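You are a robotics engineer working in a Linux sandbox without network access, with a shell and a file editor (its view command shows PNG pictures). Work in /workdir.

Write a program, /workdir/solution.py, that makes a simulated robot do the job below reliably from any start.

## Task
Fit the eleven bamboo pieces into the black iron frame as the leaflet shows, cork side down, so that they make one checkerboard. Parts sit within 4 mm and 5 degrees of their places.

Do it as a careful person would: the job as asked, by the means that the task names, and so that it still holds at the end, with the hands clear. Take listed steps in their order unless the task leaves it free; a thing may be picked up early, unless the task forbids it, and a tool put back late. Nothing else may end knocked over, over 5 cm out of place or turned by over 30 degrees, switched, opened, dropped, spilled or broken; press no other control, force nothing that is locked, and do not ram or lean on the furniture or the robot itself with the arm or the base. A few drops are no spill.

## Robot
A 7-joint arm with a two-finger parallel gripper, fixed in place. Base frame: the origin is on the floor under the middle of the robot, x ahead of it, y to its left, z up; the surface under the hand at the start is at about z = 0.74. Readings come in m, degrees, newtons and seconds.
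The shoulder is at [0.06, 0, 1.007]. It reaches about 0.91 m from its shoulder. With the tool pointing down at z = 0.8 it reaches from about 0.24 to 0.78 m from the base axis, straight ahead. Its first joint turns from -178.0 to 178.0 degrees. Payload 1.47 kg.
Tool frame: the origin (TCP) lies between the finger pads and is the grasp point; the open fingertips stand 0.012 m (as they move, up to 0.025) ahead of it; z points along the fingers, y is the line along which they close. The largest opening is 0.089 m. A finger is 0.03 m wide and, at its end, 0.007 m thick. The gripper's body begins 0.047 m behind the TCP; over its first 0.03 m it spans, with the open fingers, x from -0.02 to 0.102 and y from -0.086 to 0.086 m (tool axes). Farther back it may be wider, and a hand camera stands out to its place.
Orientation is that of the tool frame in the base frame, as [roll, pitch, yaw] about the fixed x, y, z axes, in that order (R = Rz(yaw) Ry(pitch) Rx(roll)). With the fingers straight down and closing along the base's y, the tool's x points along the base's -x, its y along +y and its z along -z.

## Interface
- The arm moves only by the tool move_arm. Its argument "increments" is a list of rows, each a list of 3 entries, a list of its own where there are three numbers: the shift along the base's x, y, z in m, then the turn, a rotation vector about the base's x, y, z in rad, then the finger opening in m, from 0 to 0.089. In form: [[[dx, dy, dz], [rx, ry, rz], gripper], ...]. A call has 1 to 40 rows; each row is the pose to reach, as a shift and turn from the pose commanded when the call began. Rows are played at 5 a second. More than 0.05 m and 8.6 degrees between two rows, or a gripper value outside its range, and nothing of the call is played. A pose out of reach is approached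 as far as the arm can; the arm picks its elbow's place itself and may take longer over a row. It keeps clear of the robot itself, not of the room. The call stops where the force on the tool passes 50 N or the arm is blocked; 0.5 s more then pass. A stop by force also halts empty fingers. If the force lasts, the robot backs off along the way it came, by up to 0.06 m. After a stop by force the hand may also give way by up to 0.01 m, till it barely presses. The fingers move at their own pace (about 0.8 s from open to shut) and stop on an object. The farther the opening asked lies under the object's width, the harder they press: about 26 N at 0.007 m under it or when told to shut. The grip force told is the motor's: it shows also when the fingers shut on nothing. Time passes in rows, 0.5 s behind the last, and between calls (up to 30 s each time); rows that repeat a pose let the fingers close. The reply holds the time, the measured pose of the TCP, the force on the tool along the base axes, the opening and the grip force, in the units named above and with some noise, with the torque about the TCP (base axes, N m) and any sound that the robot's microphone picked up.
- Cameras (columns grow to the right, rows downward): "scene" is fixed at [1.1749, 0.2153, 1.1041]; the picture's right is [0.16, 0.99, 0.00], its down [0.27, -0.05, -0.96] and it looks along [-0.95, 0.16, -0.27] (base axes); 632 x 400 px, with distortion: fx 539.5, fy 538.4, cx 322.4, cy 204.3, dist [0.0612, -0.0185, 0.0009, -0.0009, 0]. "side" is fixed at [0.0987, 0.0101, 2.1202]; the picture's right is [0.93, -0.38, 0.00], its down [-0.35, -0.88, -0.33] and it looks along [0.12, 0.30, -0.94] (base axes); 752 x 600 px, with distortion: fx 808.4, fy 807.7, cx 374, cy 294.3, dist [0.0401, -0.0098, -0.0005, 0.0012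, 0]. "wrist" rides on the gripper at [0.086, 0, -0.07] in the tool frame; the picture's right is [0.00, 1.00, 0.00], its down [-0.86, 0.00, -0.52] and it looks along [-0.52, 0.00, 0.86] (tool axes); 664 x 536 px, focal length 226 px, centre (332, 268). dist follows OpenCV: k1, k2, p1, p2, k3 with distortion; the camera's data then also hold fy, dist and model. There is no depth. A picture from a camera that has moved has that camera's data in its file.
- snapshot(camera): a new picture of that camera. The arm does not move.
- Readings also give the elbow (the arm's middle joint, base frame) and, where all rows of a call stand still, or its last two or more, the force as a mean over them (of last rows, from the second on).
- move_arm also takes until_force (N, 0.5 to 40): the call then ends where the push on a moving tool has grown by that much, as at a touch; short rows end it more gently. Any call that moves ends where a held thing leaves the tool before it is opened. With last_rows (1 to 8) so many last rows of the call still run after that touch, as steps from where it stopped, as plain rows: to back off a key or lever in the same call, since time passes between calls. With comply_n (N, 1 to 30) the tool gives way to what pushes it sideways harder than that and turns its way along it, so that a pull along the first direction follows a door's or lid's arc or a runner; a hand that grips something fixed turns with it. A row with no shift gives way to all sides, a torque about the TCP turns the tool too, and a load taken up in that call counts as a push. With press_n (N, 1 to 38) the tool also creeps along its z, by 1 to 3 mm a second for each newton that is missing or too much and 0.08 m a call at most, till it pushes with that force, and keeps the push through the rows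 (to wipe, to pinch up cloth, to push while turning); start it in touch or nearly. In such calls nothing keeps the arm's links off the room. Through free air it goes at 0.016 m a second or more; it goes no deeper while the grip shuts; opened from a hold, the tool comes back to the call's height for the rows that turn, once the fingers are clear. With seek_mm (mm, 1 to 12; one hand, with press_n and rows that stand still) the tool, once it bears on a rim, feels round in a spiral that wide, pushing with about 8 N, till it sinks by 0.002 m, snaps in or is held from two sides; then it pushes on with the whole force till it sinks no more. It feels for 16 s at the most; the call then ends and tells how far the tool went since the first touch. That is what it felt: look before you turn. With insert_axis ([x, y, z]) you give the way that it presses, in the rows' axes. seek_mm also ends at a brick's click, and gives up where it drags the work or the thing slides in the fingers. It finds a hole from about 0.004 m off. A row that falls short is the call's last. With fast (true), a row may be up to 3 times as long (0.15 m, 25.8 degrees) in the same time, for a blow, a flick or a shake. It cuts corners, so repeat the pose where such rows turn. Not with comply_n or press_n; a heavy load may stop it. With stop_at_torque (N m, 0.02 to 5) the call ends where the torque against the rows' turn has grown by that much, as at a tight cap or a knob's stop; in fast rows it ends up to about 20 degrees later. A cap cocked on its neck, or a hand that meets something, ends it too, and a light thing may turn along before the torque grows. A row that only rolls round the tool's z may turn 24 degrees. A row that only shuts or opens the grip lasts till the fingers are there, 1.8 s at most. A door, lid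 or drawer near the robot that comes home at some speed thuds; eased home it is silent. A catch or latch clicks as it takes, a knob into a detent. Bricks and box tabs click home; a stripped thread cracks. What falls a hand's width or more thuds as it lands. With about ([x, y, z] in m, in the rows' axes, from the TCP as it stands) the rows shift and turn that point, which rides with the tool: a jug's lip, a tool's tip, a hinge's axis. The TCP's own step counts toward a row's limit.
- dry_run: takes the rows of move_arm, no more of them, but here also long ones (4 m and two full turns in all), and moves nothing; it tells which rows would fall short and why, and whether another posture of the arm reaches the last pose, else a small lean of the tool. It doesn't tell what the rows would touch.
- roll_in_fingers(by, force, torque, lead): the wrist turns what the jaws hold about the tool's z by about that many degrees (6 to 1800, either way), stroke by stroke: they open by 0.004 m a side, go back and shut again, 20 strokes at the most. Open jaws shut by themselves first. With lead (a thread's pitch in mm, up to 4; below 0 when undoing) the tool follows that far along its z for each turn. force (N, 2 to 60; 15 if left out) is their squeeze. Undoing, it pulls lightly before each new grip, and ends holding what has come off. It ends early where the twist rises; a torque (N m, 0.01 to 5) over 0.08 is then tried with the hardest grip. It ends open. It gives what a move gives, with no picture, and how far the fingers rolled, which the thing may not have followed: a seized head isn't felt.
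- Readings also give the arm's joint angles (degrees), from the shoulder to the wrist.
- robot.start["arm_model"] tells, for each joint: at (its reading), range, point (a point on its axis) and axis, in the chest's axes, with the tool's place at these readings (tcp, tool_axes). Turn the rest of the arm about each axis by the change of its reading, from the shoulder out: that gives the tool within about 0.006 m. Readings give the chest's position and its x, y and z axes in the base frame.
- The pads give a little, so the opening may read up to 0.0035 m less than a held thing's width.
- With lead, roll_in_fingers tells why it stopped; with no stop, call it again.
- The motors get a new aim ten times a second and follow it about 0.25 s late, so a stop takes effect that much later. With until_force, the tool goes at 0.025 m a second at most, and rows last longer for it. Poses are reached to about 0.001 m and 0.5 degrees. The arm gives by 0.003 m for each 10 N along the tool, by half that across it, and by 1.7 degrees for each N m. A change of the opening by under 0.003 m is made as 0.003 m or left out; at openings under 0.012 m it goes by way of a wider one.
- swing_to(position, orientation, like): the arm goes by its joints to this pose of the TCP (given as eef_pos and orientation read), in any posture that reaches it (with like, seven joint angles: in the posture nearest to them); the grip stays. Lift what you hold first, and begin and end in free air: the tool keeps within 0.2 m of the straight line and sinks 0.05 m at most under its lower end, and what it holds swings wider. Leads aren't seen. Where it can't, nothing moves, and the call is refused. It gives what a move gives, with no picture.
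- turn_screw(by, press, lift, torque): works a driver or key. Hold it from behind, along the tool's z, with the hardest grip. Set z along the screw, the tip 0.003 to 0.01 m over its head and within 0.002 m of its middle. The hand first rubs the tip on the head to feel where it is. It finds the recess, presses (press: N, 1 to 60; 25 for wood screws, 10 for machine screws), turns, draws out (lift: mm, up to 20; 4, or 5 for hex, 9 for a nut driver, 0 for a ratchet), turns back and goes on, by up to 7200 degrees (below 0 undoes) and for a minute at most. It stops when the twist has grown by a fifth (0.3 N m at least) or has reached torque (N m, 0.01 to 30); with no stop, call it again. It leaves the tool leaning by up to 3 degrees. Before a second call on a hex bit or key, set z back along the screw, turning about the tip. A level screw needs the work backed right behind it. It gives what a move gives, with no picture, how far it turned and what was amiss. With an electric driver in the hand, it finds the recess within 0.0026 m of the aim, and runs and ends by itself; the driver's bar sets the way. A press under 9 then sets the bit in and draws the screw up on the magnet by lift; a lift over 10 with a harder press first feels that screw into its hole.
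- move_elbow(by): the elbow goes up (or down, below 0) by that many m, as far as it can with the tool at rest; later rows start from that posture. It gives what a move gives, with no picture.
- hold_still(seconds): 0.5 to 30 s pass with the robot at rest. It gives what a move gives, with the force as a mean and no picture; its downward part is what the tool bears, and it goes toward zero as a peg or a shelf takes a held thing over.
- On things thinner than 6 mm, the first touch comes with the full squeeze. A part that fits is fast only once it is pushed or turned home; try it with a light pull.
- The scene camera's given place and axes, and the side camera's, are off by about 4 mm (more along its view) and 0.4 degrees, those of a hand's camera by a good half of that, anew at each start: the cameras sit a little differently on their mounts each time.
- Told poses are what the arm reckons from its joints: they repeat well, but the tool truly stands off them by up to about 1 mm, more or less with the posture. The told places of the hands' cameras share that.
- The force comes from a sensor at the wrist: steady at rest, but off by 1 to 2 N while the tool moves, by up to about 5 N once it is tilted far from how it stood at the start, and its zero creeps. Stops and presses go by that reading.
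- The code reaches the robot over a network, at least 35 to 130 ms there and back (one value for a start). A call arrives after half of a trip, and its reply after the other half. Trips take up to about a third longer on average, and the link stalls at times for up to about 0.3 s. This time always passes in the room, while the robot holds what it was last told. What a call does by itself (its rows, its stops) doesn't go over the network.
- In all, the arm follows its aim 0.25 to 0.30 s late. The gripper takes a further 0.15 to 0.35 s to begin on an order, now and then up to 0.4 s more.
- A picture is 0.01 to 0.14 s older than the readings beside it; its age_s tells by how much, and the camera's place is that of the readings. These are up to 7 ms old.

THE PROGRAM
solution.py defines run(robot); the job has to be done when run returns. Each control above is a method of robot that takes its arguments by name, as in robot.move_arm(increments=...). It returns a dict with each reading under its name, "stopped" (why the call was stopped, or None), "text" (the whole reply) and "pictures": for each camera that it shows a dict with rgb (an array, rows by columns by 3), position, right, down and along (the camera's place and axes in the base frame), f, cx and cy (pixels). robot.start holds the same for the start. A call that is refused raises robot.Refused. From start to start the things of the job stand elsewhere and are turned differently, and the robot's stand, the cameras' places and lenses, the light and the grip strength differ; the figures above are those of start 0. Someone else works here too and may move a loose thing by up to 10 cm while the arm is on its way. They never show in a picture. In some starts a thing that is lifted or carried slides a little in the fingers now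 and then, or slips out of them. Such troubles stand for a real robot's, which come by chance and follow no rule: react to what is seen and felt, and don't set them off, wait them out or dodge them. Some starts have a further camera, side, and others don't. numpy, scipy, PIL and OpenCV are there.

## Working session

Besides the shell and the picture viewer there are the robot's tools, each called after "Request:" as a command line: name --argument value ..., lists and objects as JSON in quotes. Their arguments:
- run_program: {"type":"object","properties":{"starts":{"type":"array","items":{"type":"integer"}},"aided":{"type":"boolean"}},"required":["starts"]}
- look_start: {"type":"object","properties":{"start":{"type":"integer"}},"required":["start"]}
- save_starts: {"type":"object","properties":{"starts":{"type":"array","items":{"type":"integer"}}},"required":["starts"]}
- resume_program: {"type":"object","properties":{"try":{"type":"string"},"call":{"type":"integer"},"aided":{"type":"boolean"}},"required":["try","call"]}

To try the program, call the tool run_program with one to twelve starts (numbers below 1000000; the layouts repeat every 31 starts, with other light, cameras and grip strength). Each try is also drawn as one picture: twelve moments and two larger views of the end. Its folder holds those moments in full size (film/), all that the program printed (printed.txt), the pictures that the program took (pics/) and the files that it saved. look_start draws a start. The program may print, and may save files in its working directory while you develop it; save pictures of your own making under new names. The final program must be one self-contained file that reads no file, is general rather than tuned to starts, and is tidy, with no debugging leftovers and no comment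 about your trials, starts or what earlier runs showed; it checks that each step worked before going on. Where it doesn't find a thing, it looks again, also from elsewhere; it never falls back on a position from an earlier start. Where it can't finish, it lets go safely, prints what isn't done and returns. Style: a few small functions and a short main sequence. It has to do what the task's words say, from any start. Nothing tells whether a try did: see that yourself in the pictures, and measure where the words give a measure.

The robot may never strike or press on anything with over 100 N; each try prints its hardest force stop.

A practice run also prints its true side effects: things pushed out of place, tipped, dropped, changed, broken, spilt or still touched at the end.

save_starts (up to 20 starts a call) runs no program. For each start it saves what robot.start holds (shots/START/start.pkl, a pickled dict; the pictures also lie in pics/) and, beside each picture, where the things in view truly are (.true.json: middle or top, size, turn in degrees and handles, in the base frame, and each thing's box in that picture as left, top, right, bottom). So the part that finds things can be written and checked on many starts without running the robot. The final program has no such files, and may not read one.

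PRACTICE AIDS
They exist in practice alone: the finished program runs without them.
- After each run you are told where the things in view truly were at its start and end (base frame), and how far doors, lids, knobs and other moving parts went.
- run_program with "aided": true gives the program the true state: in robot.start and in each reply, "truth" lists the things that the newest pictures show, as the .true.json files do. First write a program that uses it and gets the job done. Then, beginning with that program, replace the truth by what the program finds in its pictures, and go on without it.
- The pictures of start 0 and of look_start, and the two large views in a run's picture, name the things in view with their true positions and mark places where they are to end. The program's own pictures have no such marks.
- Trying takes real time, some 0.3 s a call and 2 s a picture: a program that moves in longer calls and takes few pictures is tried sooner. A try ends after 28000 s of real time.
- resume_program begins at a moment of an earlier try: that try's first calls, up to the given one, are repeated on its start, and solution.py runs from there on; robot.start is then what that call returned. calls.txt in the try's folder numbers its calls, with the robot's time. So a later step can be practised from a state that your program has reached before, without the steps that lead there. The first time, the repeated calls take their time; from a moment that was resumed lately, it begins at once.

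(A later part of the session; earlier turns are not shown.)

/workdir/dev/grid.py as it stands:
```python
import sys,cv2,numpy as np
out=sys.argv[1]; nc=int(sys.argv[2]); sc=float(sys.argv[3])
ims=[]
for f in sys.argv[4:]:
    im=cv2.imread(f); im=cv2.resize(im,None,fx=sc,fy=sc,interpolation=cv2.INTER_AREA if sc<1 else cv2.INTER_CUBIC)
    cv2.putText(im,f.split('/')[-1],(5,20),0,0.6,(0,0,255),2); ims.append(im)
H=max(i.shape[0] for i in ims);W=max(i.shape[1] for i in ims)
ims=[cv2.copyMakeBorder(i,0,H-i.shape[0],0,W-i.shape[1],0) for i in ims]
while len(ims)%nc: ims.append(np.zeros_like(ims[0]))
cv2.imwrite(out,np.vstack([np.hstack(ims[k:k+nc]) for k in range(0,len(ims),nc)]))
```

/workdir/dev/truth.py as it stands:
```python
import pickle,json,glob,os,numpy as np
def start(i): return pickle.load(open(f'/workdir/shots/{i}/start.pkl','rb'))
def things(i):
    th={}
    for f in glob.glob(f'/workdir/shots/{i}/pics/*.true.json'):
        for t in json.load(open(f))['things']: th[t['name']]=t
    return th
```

View /workdir/dev/g.png

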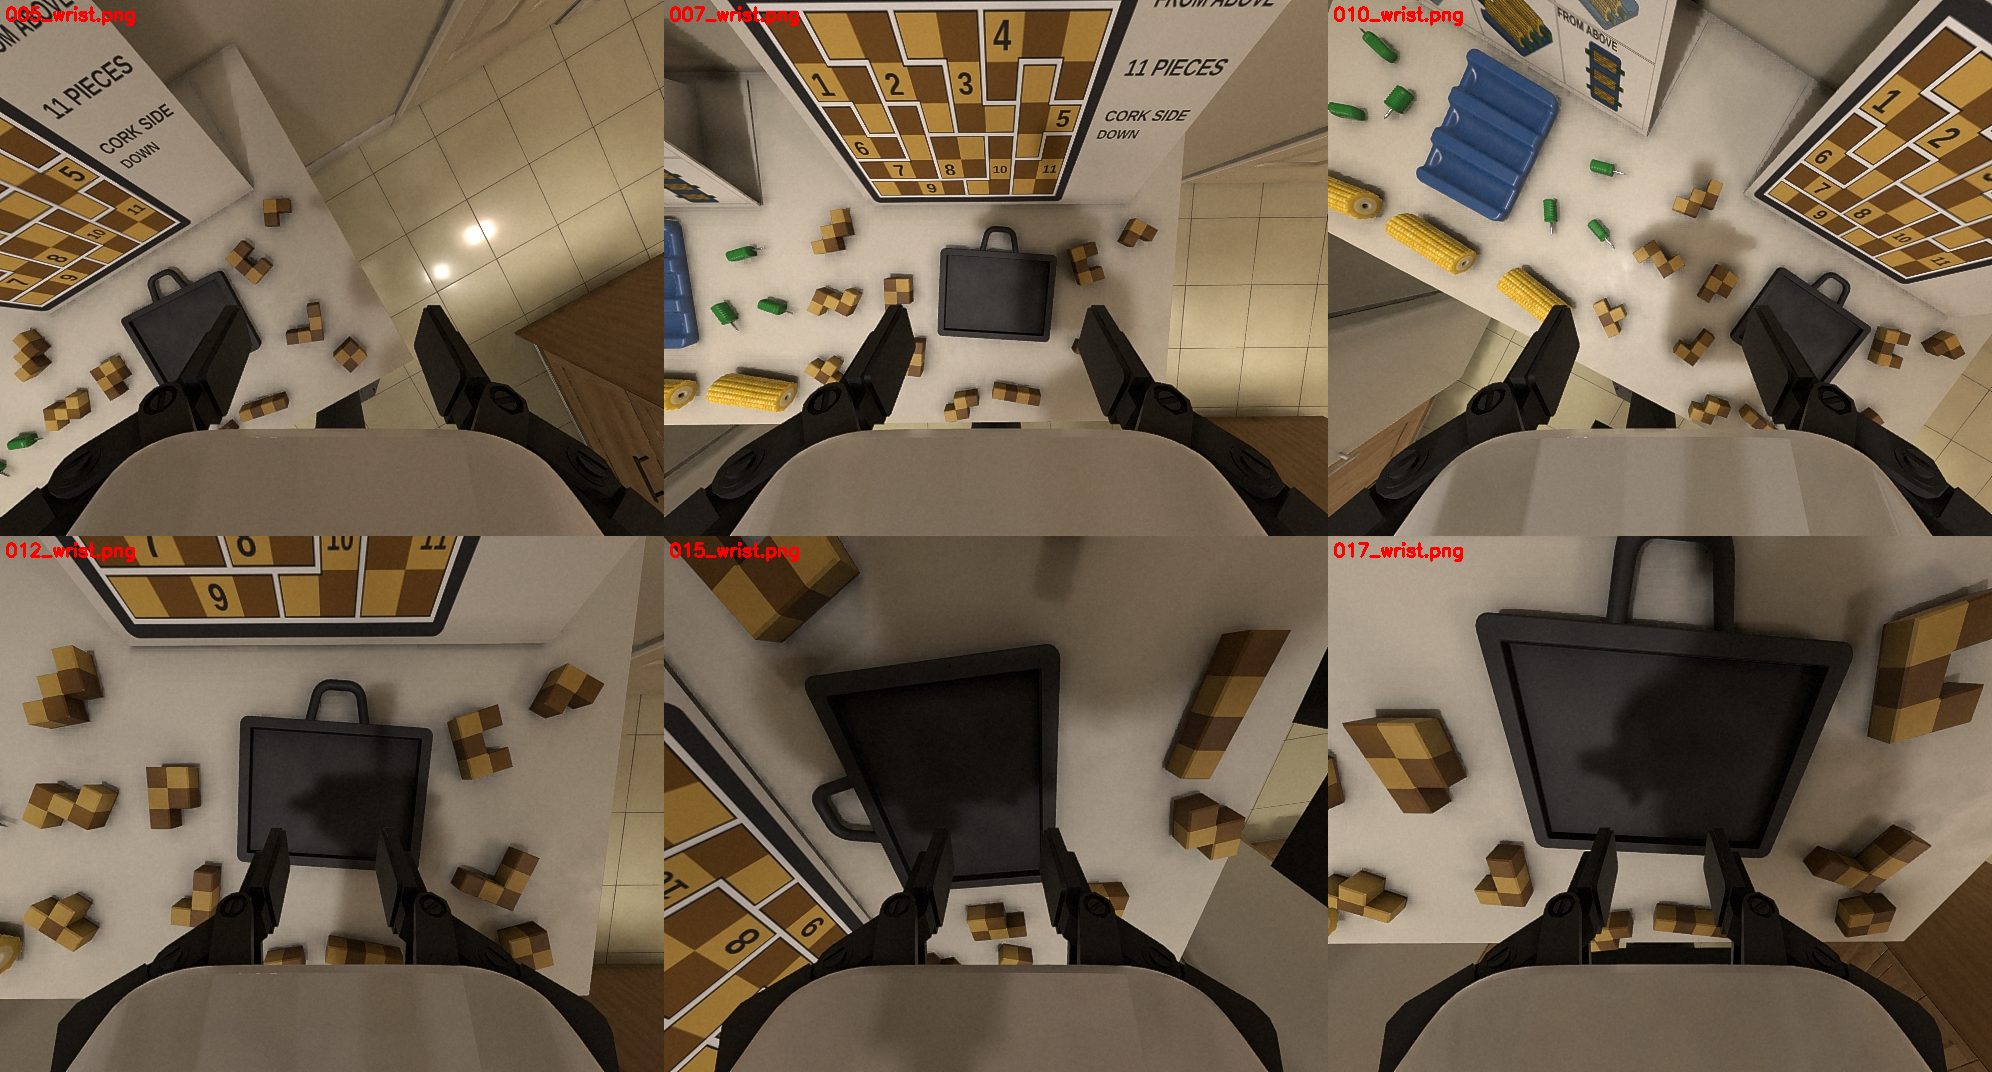

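```bash
cd /workdir/dev; cat > facts.py <<'E'
from truth import *
s=start(0); print(s.keys()); print({k:v for k,v in s['pictures']['wrist'].items() if k!='rgb'}); print({k:v for k,v in s['pictures']['scene'].items() if k!='rgb'})
print(s['arm_model'])
th=things(0)
for n,t in th.items():
    if 'piece' not in n: print(n,{k:v for k,v in t.items() if k in('centre','size','yaw')})
for i in range(31):
    s=start(i); th=things(i); fr=th['iron frame']; fy=np.radians(fr['yaw']); c=np.array(fr['centre'][:2])-0.022*np.array([-np.sin(fy),np.cos(fy)])
    P=np.array([t['centre'] for n,t in th.items() if 'piece' in n]); S=np.array([.06,0])
    pol=lambda p:(np.hypot(*(p[:2]-S)),np.degrees(np.arctan2(*(p[:2]-S)[::-1])))
    r=[pol(p)[0] for p in P]; a=[pol(p)[1] for p in P]; h=pol(np.array(s['eef_pos']))
    print(i,'ch',np.round(s['chest position'],3)[2],'z',set(P[:,2].tolist()),'hand %.2f %4.0f %.2f'%(*h,s['eef_pos'][2]),'frame %.2f %4.0f yaw %4.0f'%(*pol(c),fr['yaw']),'r %.2f'%min(r),np.sort(r)[-3:].round(2),'az %4.0f %4.0f'%(min(a)-pol(c)[1],max(a)-pol(c)[1]),'d %.2f'%np.linalg.norm(P[:,:2]-c,axis=1).max(), np.round(s['joint angles'])[[0,2,4,6]])
E
python facts.py
```

```text
dict_keys(['stopped', 'text', 't', 'eef_pos', 'orientation', 'wrist_force', 'wrist_torque', 'grip_width', 'grip_force', 'joint angles', 'elbow', 'chest position', 'chest axes', 'pictures', 'arm_model'])
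{'position': array([0.2649, 0.3167, 1.0797]), 'right': array([ 2.3e-03,  1.0e+00, -9.0e-04]), 'down': array([ 0.855 , -0.0014,  0.5186]), 'along': array([ 0.5186, -0.0021, -0.855 ]), 'f': 226.5, 'cx': 332.0, 'cy': 268.0, 'age_s': 0.046}
{'position': array([1.1749, 0.2153, 1.1041]), 'right': array([0.1644, 0.9864, 0.    ]), 'down': array([ 0.2703, -0.0451, -0.9617]), 'along': array([-0.9486,  0.1581, -0.2741]), 'f': 539.5, 'cx': 322.4, 'cy': 204.3, 'fy': 538.4, 'dist': array([ 0.0612, -0.0185,  0.0009, -0.0009,  0.    ]), 'model': 'radial', 'age_s': 0.038}
{'at': [46.27, -8.97, 1.15, 119.77, 0.17, 69.21, -132.64], 'range': [[-175.0, 175.0], [-116.0, 118.0], [-175.0, 175.0], [-3.0, 181.0], [-175.0, 175.0], [-95.0, 178.0], [-175.0, 175.0]], 'point': [[0.06, 0.0, 0.0], [0.06, 0.0, 0.0], [0.0284, -0.033, 0.2894], [0.0635, 0.0052, 0.2976], [0.2989, 0.2611, 0.2484], [0.2989, 0.2611, 0.2484], [0.3504, 0.3169, 0.1514]], 'axis': [[0.0, 0.0, 1.0], [-0.7226, 0.6912, 0.0], [-0.1078, -0.1127, 0.9878], [-0.7362, 0.6767, -0.0031], [0.6334, 0.6875, -0.3552], [-0.7355, 0.6775, -0.0003], [0.0, -0.0004, -1.0]], 'slides': [False, False, False, False, False, False, False], 'tcp': [0.3504, 0.3168, 0.0016], 'tool_axes': [[-1.0, 0.0002, 0.0], [0.0002, 1.0, -0.0004], [0.0, -0.0004, -1.0]]}
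iron frame {'centre': [0.294, 0.52, 0.749], 'size': [0.191, 0.193, 0.017], 'yaw': -1.0}
0 ch 1.007 z {0.75} hand 0.43   47 1.01 frame 0.55   65 yaw   -1 r 0.32 [0.65 0.67 0.67] az  -29   30 d 0.31 [  46.    1.    0. -133.]
1 ch 1.007 z {0.75} hand 0.41   56 1.00 frame 0.48   -0 yaw  -94 r 0.29 [0.55 0.62 0.64] az  -35   40 d 0.32 [  56.   -0.    0. -124.]
2 ch 1.007 z {0.75} hand 0.45   84 1.03 frame 0.58   59 yaw   -1 r 0.37 [0.68 0.73 0.76] az  -29   33 d 0.32 [ 82.   2.   0. -96.]
3 ch 1.007 z {0.75} hand 0.40   65 1.06 frame 0.63   61 yaw   -3 r 0.34 [0.73 0.74 0.81] az  -26   24 d 0.35 [  61.    4.    1. -116.]
4 ch 1.007 z {0.75} hand 0.49   93 0.99 frame 0.62   61 yaw    0 r 0.39 [0.67 0.72 0.78] az  -29   28 d 0.34 [ 92.   0.   0. -87.]
5 ch 1.007 z {0.75} hand 0.36   61 1.01 frame 0.58   63 yaw   86 r 0.35 [0.6  0.64 0.71] az  -22   32 d 0.31 [  62.   -1.   -0. -118.]
6 ch 1.007 z {0.75} hand 0.32   58 1.04 frame 0.65   57 yaw    0 r 0.37 [0.69 0.71 0.72] az  -25   28 d 0.33 [  59.   -0.   -0. -121.]
7 ch 1.007 z {0.75} hand 0.49   47 1.06 frame 0.64   51 yaw   -1 r 0.31 [0.71 0.73 0.77] az  -22   25 d 0.35 [  47.    0.    0. -133.]
8 ch 1.007 z {0.75} hand 0.43   74 1.01 frame 0.60   55 yaw    0 r 0.33 [0.69 0.72 0.78] az  -27   24 d 0.30 [  73.    1.    0. -106.]
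9 ch 1.007 z {0.75} hand 0.40  100 1.03 frame 0.68   54 yaw    2 r 0.39 [0.74 0.79 0.85] az  -21   22 d 0.33 [100.   0.   0. -80.]
10 ch 1.007 z {0.75} hand 0.46   36 1.07 frame 0.50   69 yaw    3 r 0.33 [0.65 0.67 0.68] az  -26   28 d 0.32 [  36.   -0.    0. -144.]
11 ch 1.007 z {0.75} hand 0.33   21 1.06 frame 0.61   55 yaw    0 r 0.31 [0.6  0.66 0.77] az  -20   27 d 0.36 [  64.  -32.  -18. -141.]
12 ch 1.007 z {0.75} hand 0.51   81 1.08 frame 0.60   55 yaw    1 r 0.34 [0.7  0.77 0.87] az  -23   29 d 0.30 [ 81.   0.   0. -99.]
13 ch 1.007 z {0.75} hand 0.45   61 1.03 frame 0.51   50 yaw  -42 r 0.37 [0.63 0.66 0.76] az  -26   38 d 0.35 [  60.    1.    0. -119.]
14 ch 1.007 z {0.75} hand 0.47   47 1.01 frame 0.56   60 yaw    2 r 0.31 [0.65 0.67 0.8 ] az  -27   32 d 0.35 [  45.    2.    0. -133.]
15 ch 1.007 z {0.75} hand 0.34   23 1.06 frame 0.70   47 yaw   85 r 0.35 [0.73 0.79 0.86] az  -22   30 d 0.41 [  70.  -34.  -19. -138.]
16 ch 1.007 z {0.75} hand 0.42   52 1.07 frame 0.53   62 yaw   -4 r 0.38 [0.6  0.65 0.66] az  -30   35 d 0.35 [  51.    1.    0. -128.]
17 ch 1.007 z {0.75} hand 0.40   14 0.98 frame 0.65   57 yaw    0 r 0.40 [0.7  0.73 0.81] az  -27   28 d 0.32 [  93.  -65.  -36. -136.]
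18 ch 1.007 z {0.75} hand 0.38   76 1.06 frame 0.59   55 yaw   -6 r 0.35 [0.68 0.68 0.76] az  -27   28 d 0.33 [  74.    2.    0. -105.]
19 ch 1.007 z {0.75} hand 0.42  102 1.00 frame 0.58   57 yaw   -1 r 0.33 [0.58 0.64 0.78] az  -26   32 d 0.33 [101.   1.   0. -78.]
20 ch 1.007 z {0.75} hand 0.40  -11 1.06 frame 0.64   -4 yaw  -95 r 0.46 [0.73 0.79 0.82] az  -17   39 d 0.41 [-96.  60.  37. 136.]
21 ch 1.007 z {0.75} hand 0.38   64 1.00 frame 0.63   66 yaw   -1 r 0.40 [0.69 0.74 0.81] az  -26   30 d 0.35 [  60.    4.    1. -118.]
22 ch 1.007 z {0.75} hand 0.49   43 1.03 frame 0.57   57 yaw    0 r 0.32 [0.58 0.71 0.72] az  -19   29 d 0.33 [  41.    2.   -0. -137.]
23 ch 1.007 z {0.75} hand 0.41   17 0.99 frame 0.64   58 yaw    2 r 0.37 [0.72 0.75 0.83] az  -28   25 d 0.32 [  95.  -64.  -35. -134.]
24 ch 1.007 z {0.75} hand 0.40   10 1.04 frame 0.63   51 yaw    0 r 0.35 [0.74 0.77 0.82] az  -25   21 d 0.32 [  92.  -61.  -36. -138.]
25 ch 1.007 z {0.75} hand 0.52   84 1.05 frame 0.65   57 yaw    0 r 0.38 [0.68 0.73 0.78] az  -28   27 d 0.32 [ 84.   0.  -0. -96.]
26 ch 1.007 z {0.75} hand 0.46   94 1.05 frame 0.61   54 yaw   -4 r 0.30 [0.67 0.73 0.85] az  -27   31 d 0.35 [ 93.   0.   0. -86.]
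27 ch 1.007 z {0.75} hand 0.51   85 1.06 frame 0.65   57 yaw    0 r 0.37 [0.68 0.76 0.78] az  -24   26 d 0.34 [ 85.   0.   0. -95.]
28 ch 1.007 z {0.75} hand 0.42   69 1.05 frame 0.59   54 yaw    0 r 0.37 [0.68 0.76 0.77] az  -26   31 d 0.32 [  69.    0.    0. -111.]
29 ch 1.007 z {0.75} hand 0.49   78 1.00 frame 0.58   58 yaw    1 r 0.35 [0.68 0.73 0.78] az  -25   33 d 0.33 [  78.    1.   -0. -102.]
30 ch 1.007 z {0.75} hand 0.38   27 1.06 frame 0.61   55 yaw   -1 r 0.35 [0.68 0.72 0.76] az  -29   28 d 0.33 [  74.  -38.  -16. -138.]
```

```bash
cd /workdir; ls runs/004_start0/pics | grep wrist.png | tr '\n' ' '; python - <<'E'
import cv2,numpy as np
a=cv2.imread('runs/008_start1/pics/017_wrist.png'); b=cv2.imread('runs/008_start1/pics/015_wrist.png')
def z(im,x,y,w=120,h=100,s=6,g=0.55):
    c=im[y:y+h,x:x+w]; c=(255*(c/255.)**g).astype('u1'); return cv2.resize(c,None,fx=s,fy=s,interpolation=cv2.INTER_CUBIC)
cv2.imwrite('dev/g.png',np.vstack([np.hstack([z(a,130,60,100),z(a,440,80,100),z(a,180,240,100)]),np.hstack([z(b,130,110,100),z(b,320,90,100),z(a,10,165,100)])]))
E
```

```text
000_wrist.png 002_wrist.png 005_wrist.png 007_wrist.png 009_wrist.png 016_wrist.png 021_wrist.png 026_wrist.png 031_wrist.png 036_wrist.png 052_wrist.png 054_wrist.png 057_wrist.png 059_wrist.png 061_wrist.png 068_wrist.png 
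```

View /workdir/dev/g.png

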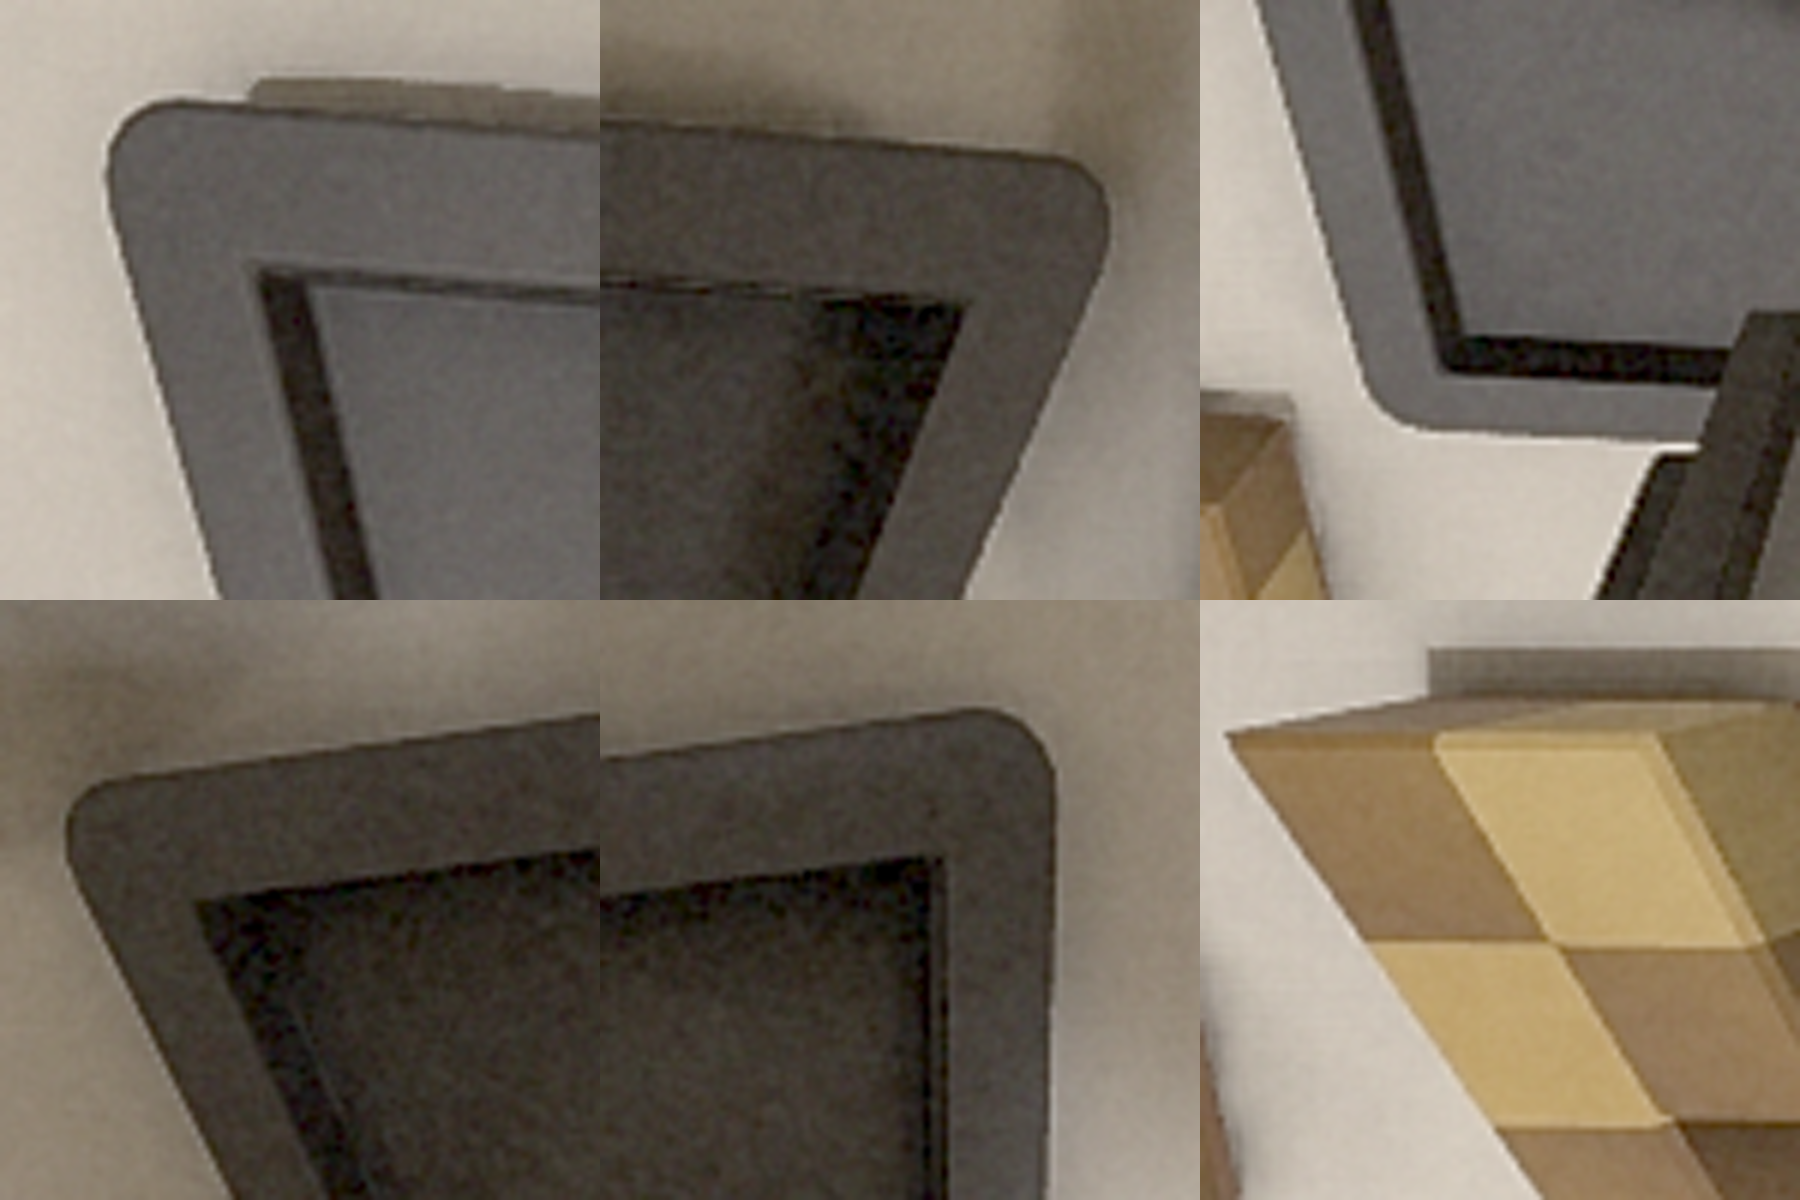

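```bash
cd /workdir; python dev/grid.py dev/g.png 3 1 runs/004_start0/pics/0{52,54,57,59,61,68}_wrist.png; python dev/grid.py dev/m1.png 3 1 runs/008_start{1,5,9}/pics/*{29,31}_wrist.png
```

```text
[ WARN:0@0.026] global loadsave.cpp:275 findDecoder imread_('runs/008_start5/pics/*29_wrist.png'): can't open/read file: check file path/integrity
Traceback (most recent call last):
  File "/workdir/dev/grid.py", line 5, in <module>
    im=cv2.imread(f); im=cv2.resize(im,None,fx=sc,fy=sc,interpolation=cv2.INTER_AREA if sc<1 else cv2.INTER_CUBIC)
                         ~~~~~~~~~~^^^^^^^^^^^^^^^^^^^^^^^^^^^^^^^^^^^^^^^^^^^^^^^^^^^^^^^^^^^^^^^^^^^^^^^^^^^^^^^
cv2.error: OpenCV(4.12.0) /io/opencv/modules/imgproc/src/resize.cpp:4208: error: (-215:Assertion failed) !ssize.empty() in function 'resize'
```

View /workdir/dev/g.png

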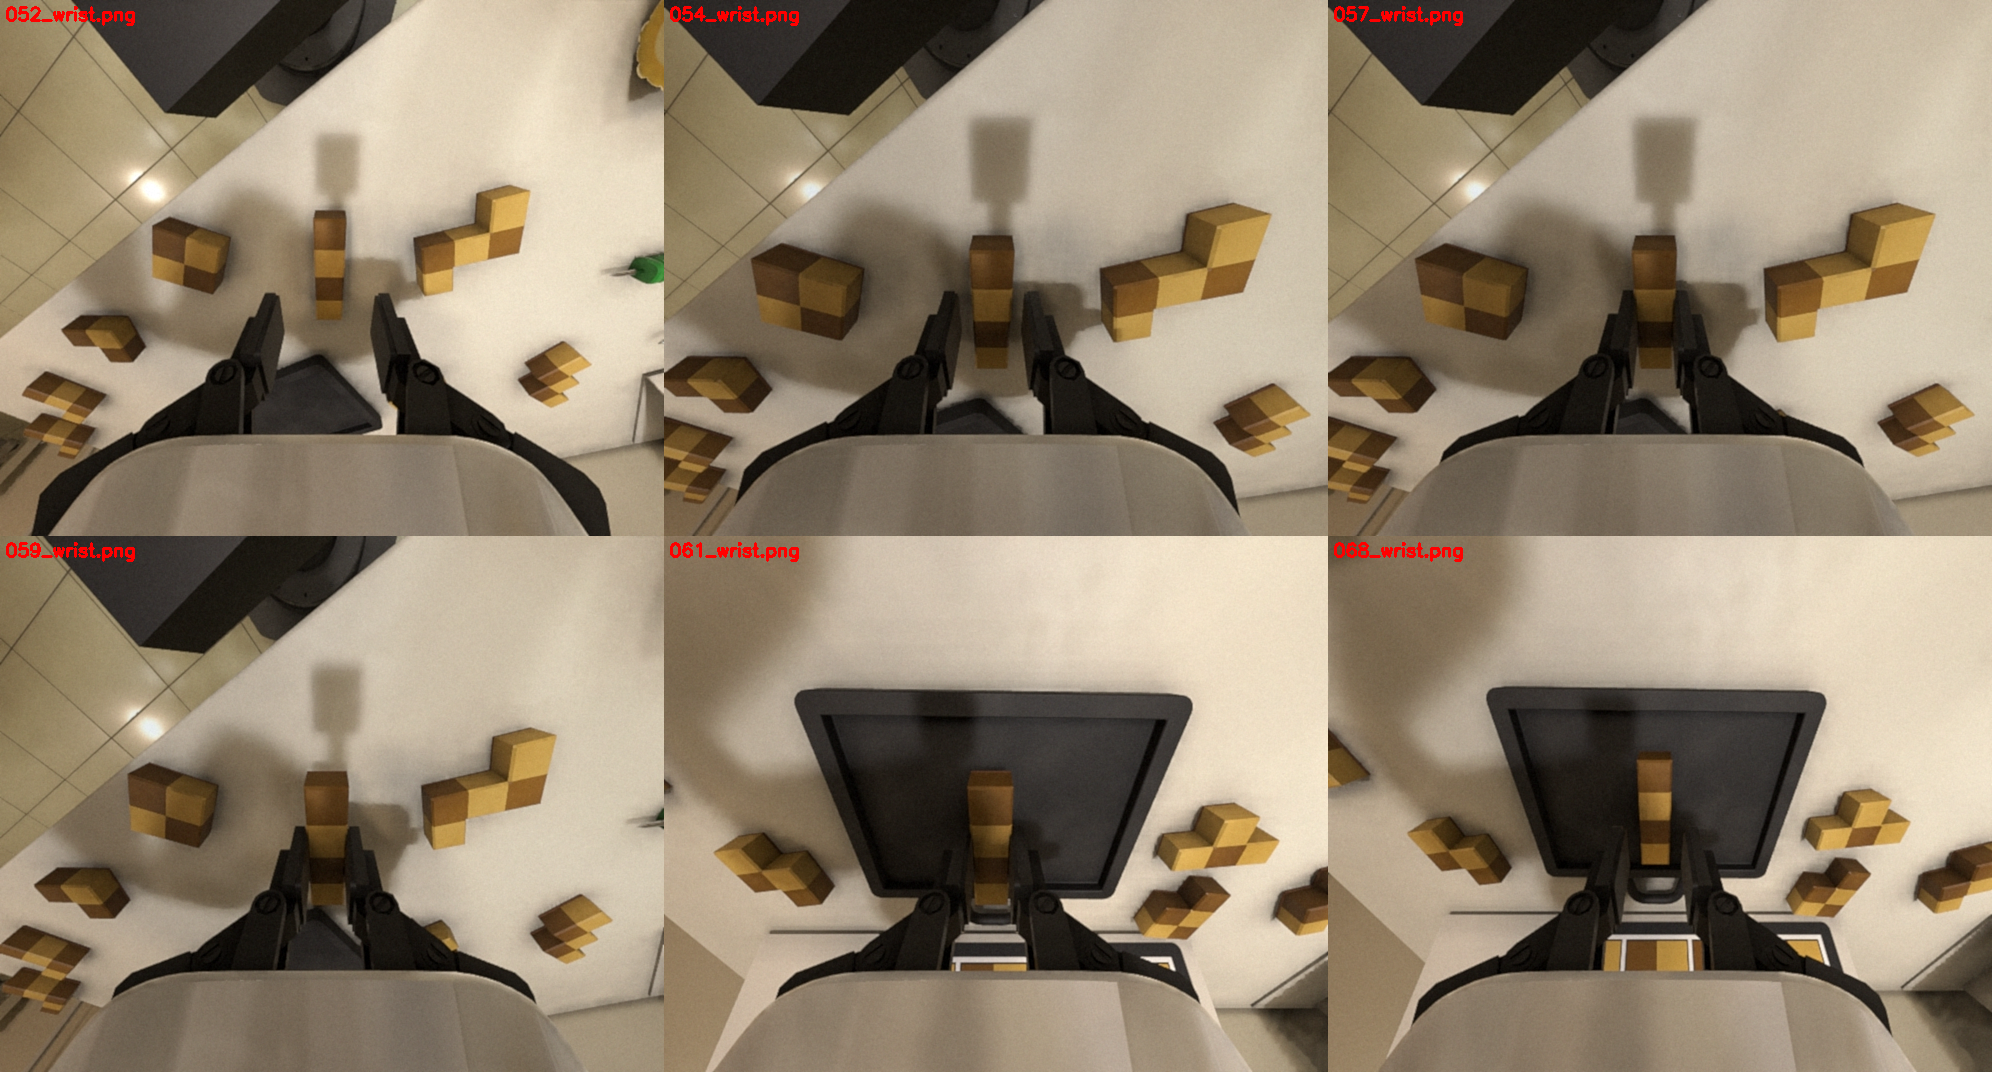

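```bash
cd /workdir; python - <<'E'
import cv2,numpy as np
a=cv2.imread('runs/004_start0/pics/054_wrist.png'); b=cv2.imread('runs/004_start0/pics/061_wrist.png')
def z(im,x,y,w=100,h=100,s=8,g=0.7):
    c=im[y:y+h,x:x+w]; c=(255*(c/255.)**g).astype('u1'); return cv2.resize(c,None,fx=s,fy=s,interpolation=cv2.INTER_LANCZOS4)
cv2.imwrite('dev/g.png',np.vstack([np.hstack([z(a,512,195),z(a,105,235)]),np.hstack([z(b,280,225),z(b,440,150)])]))
E
```

```text
(no output)
```

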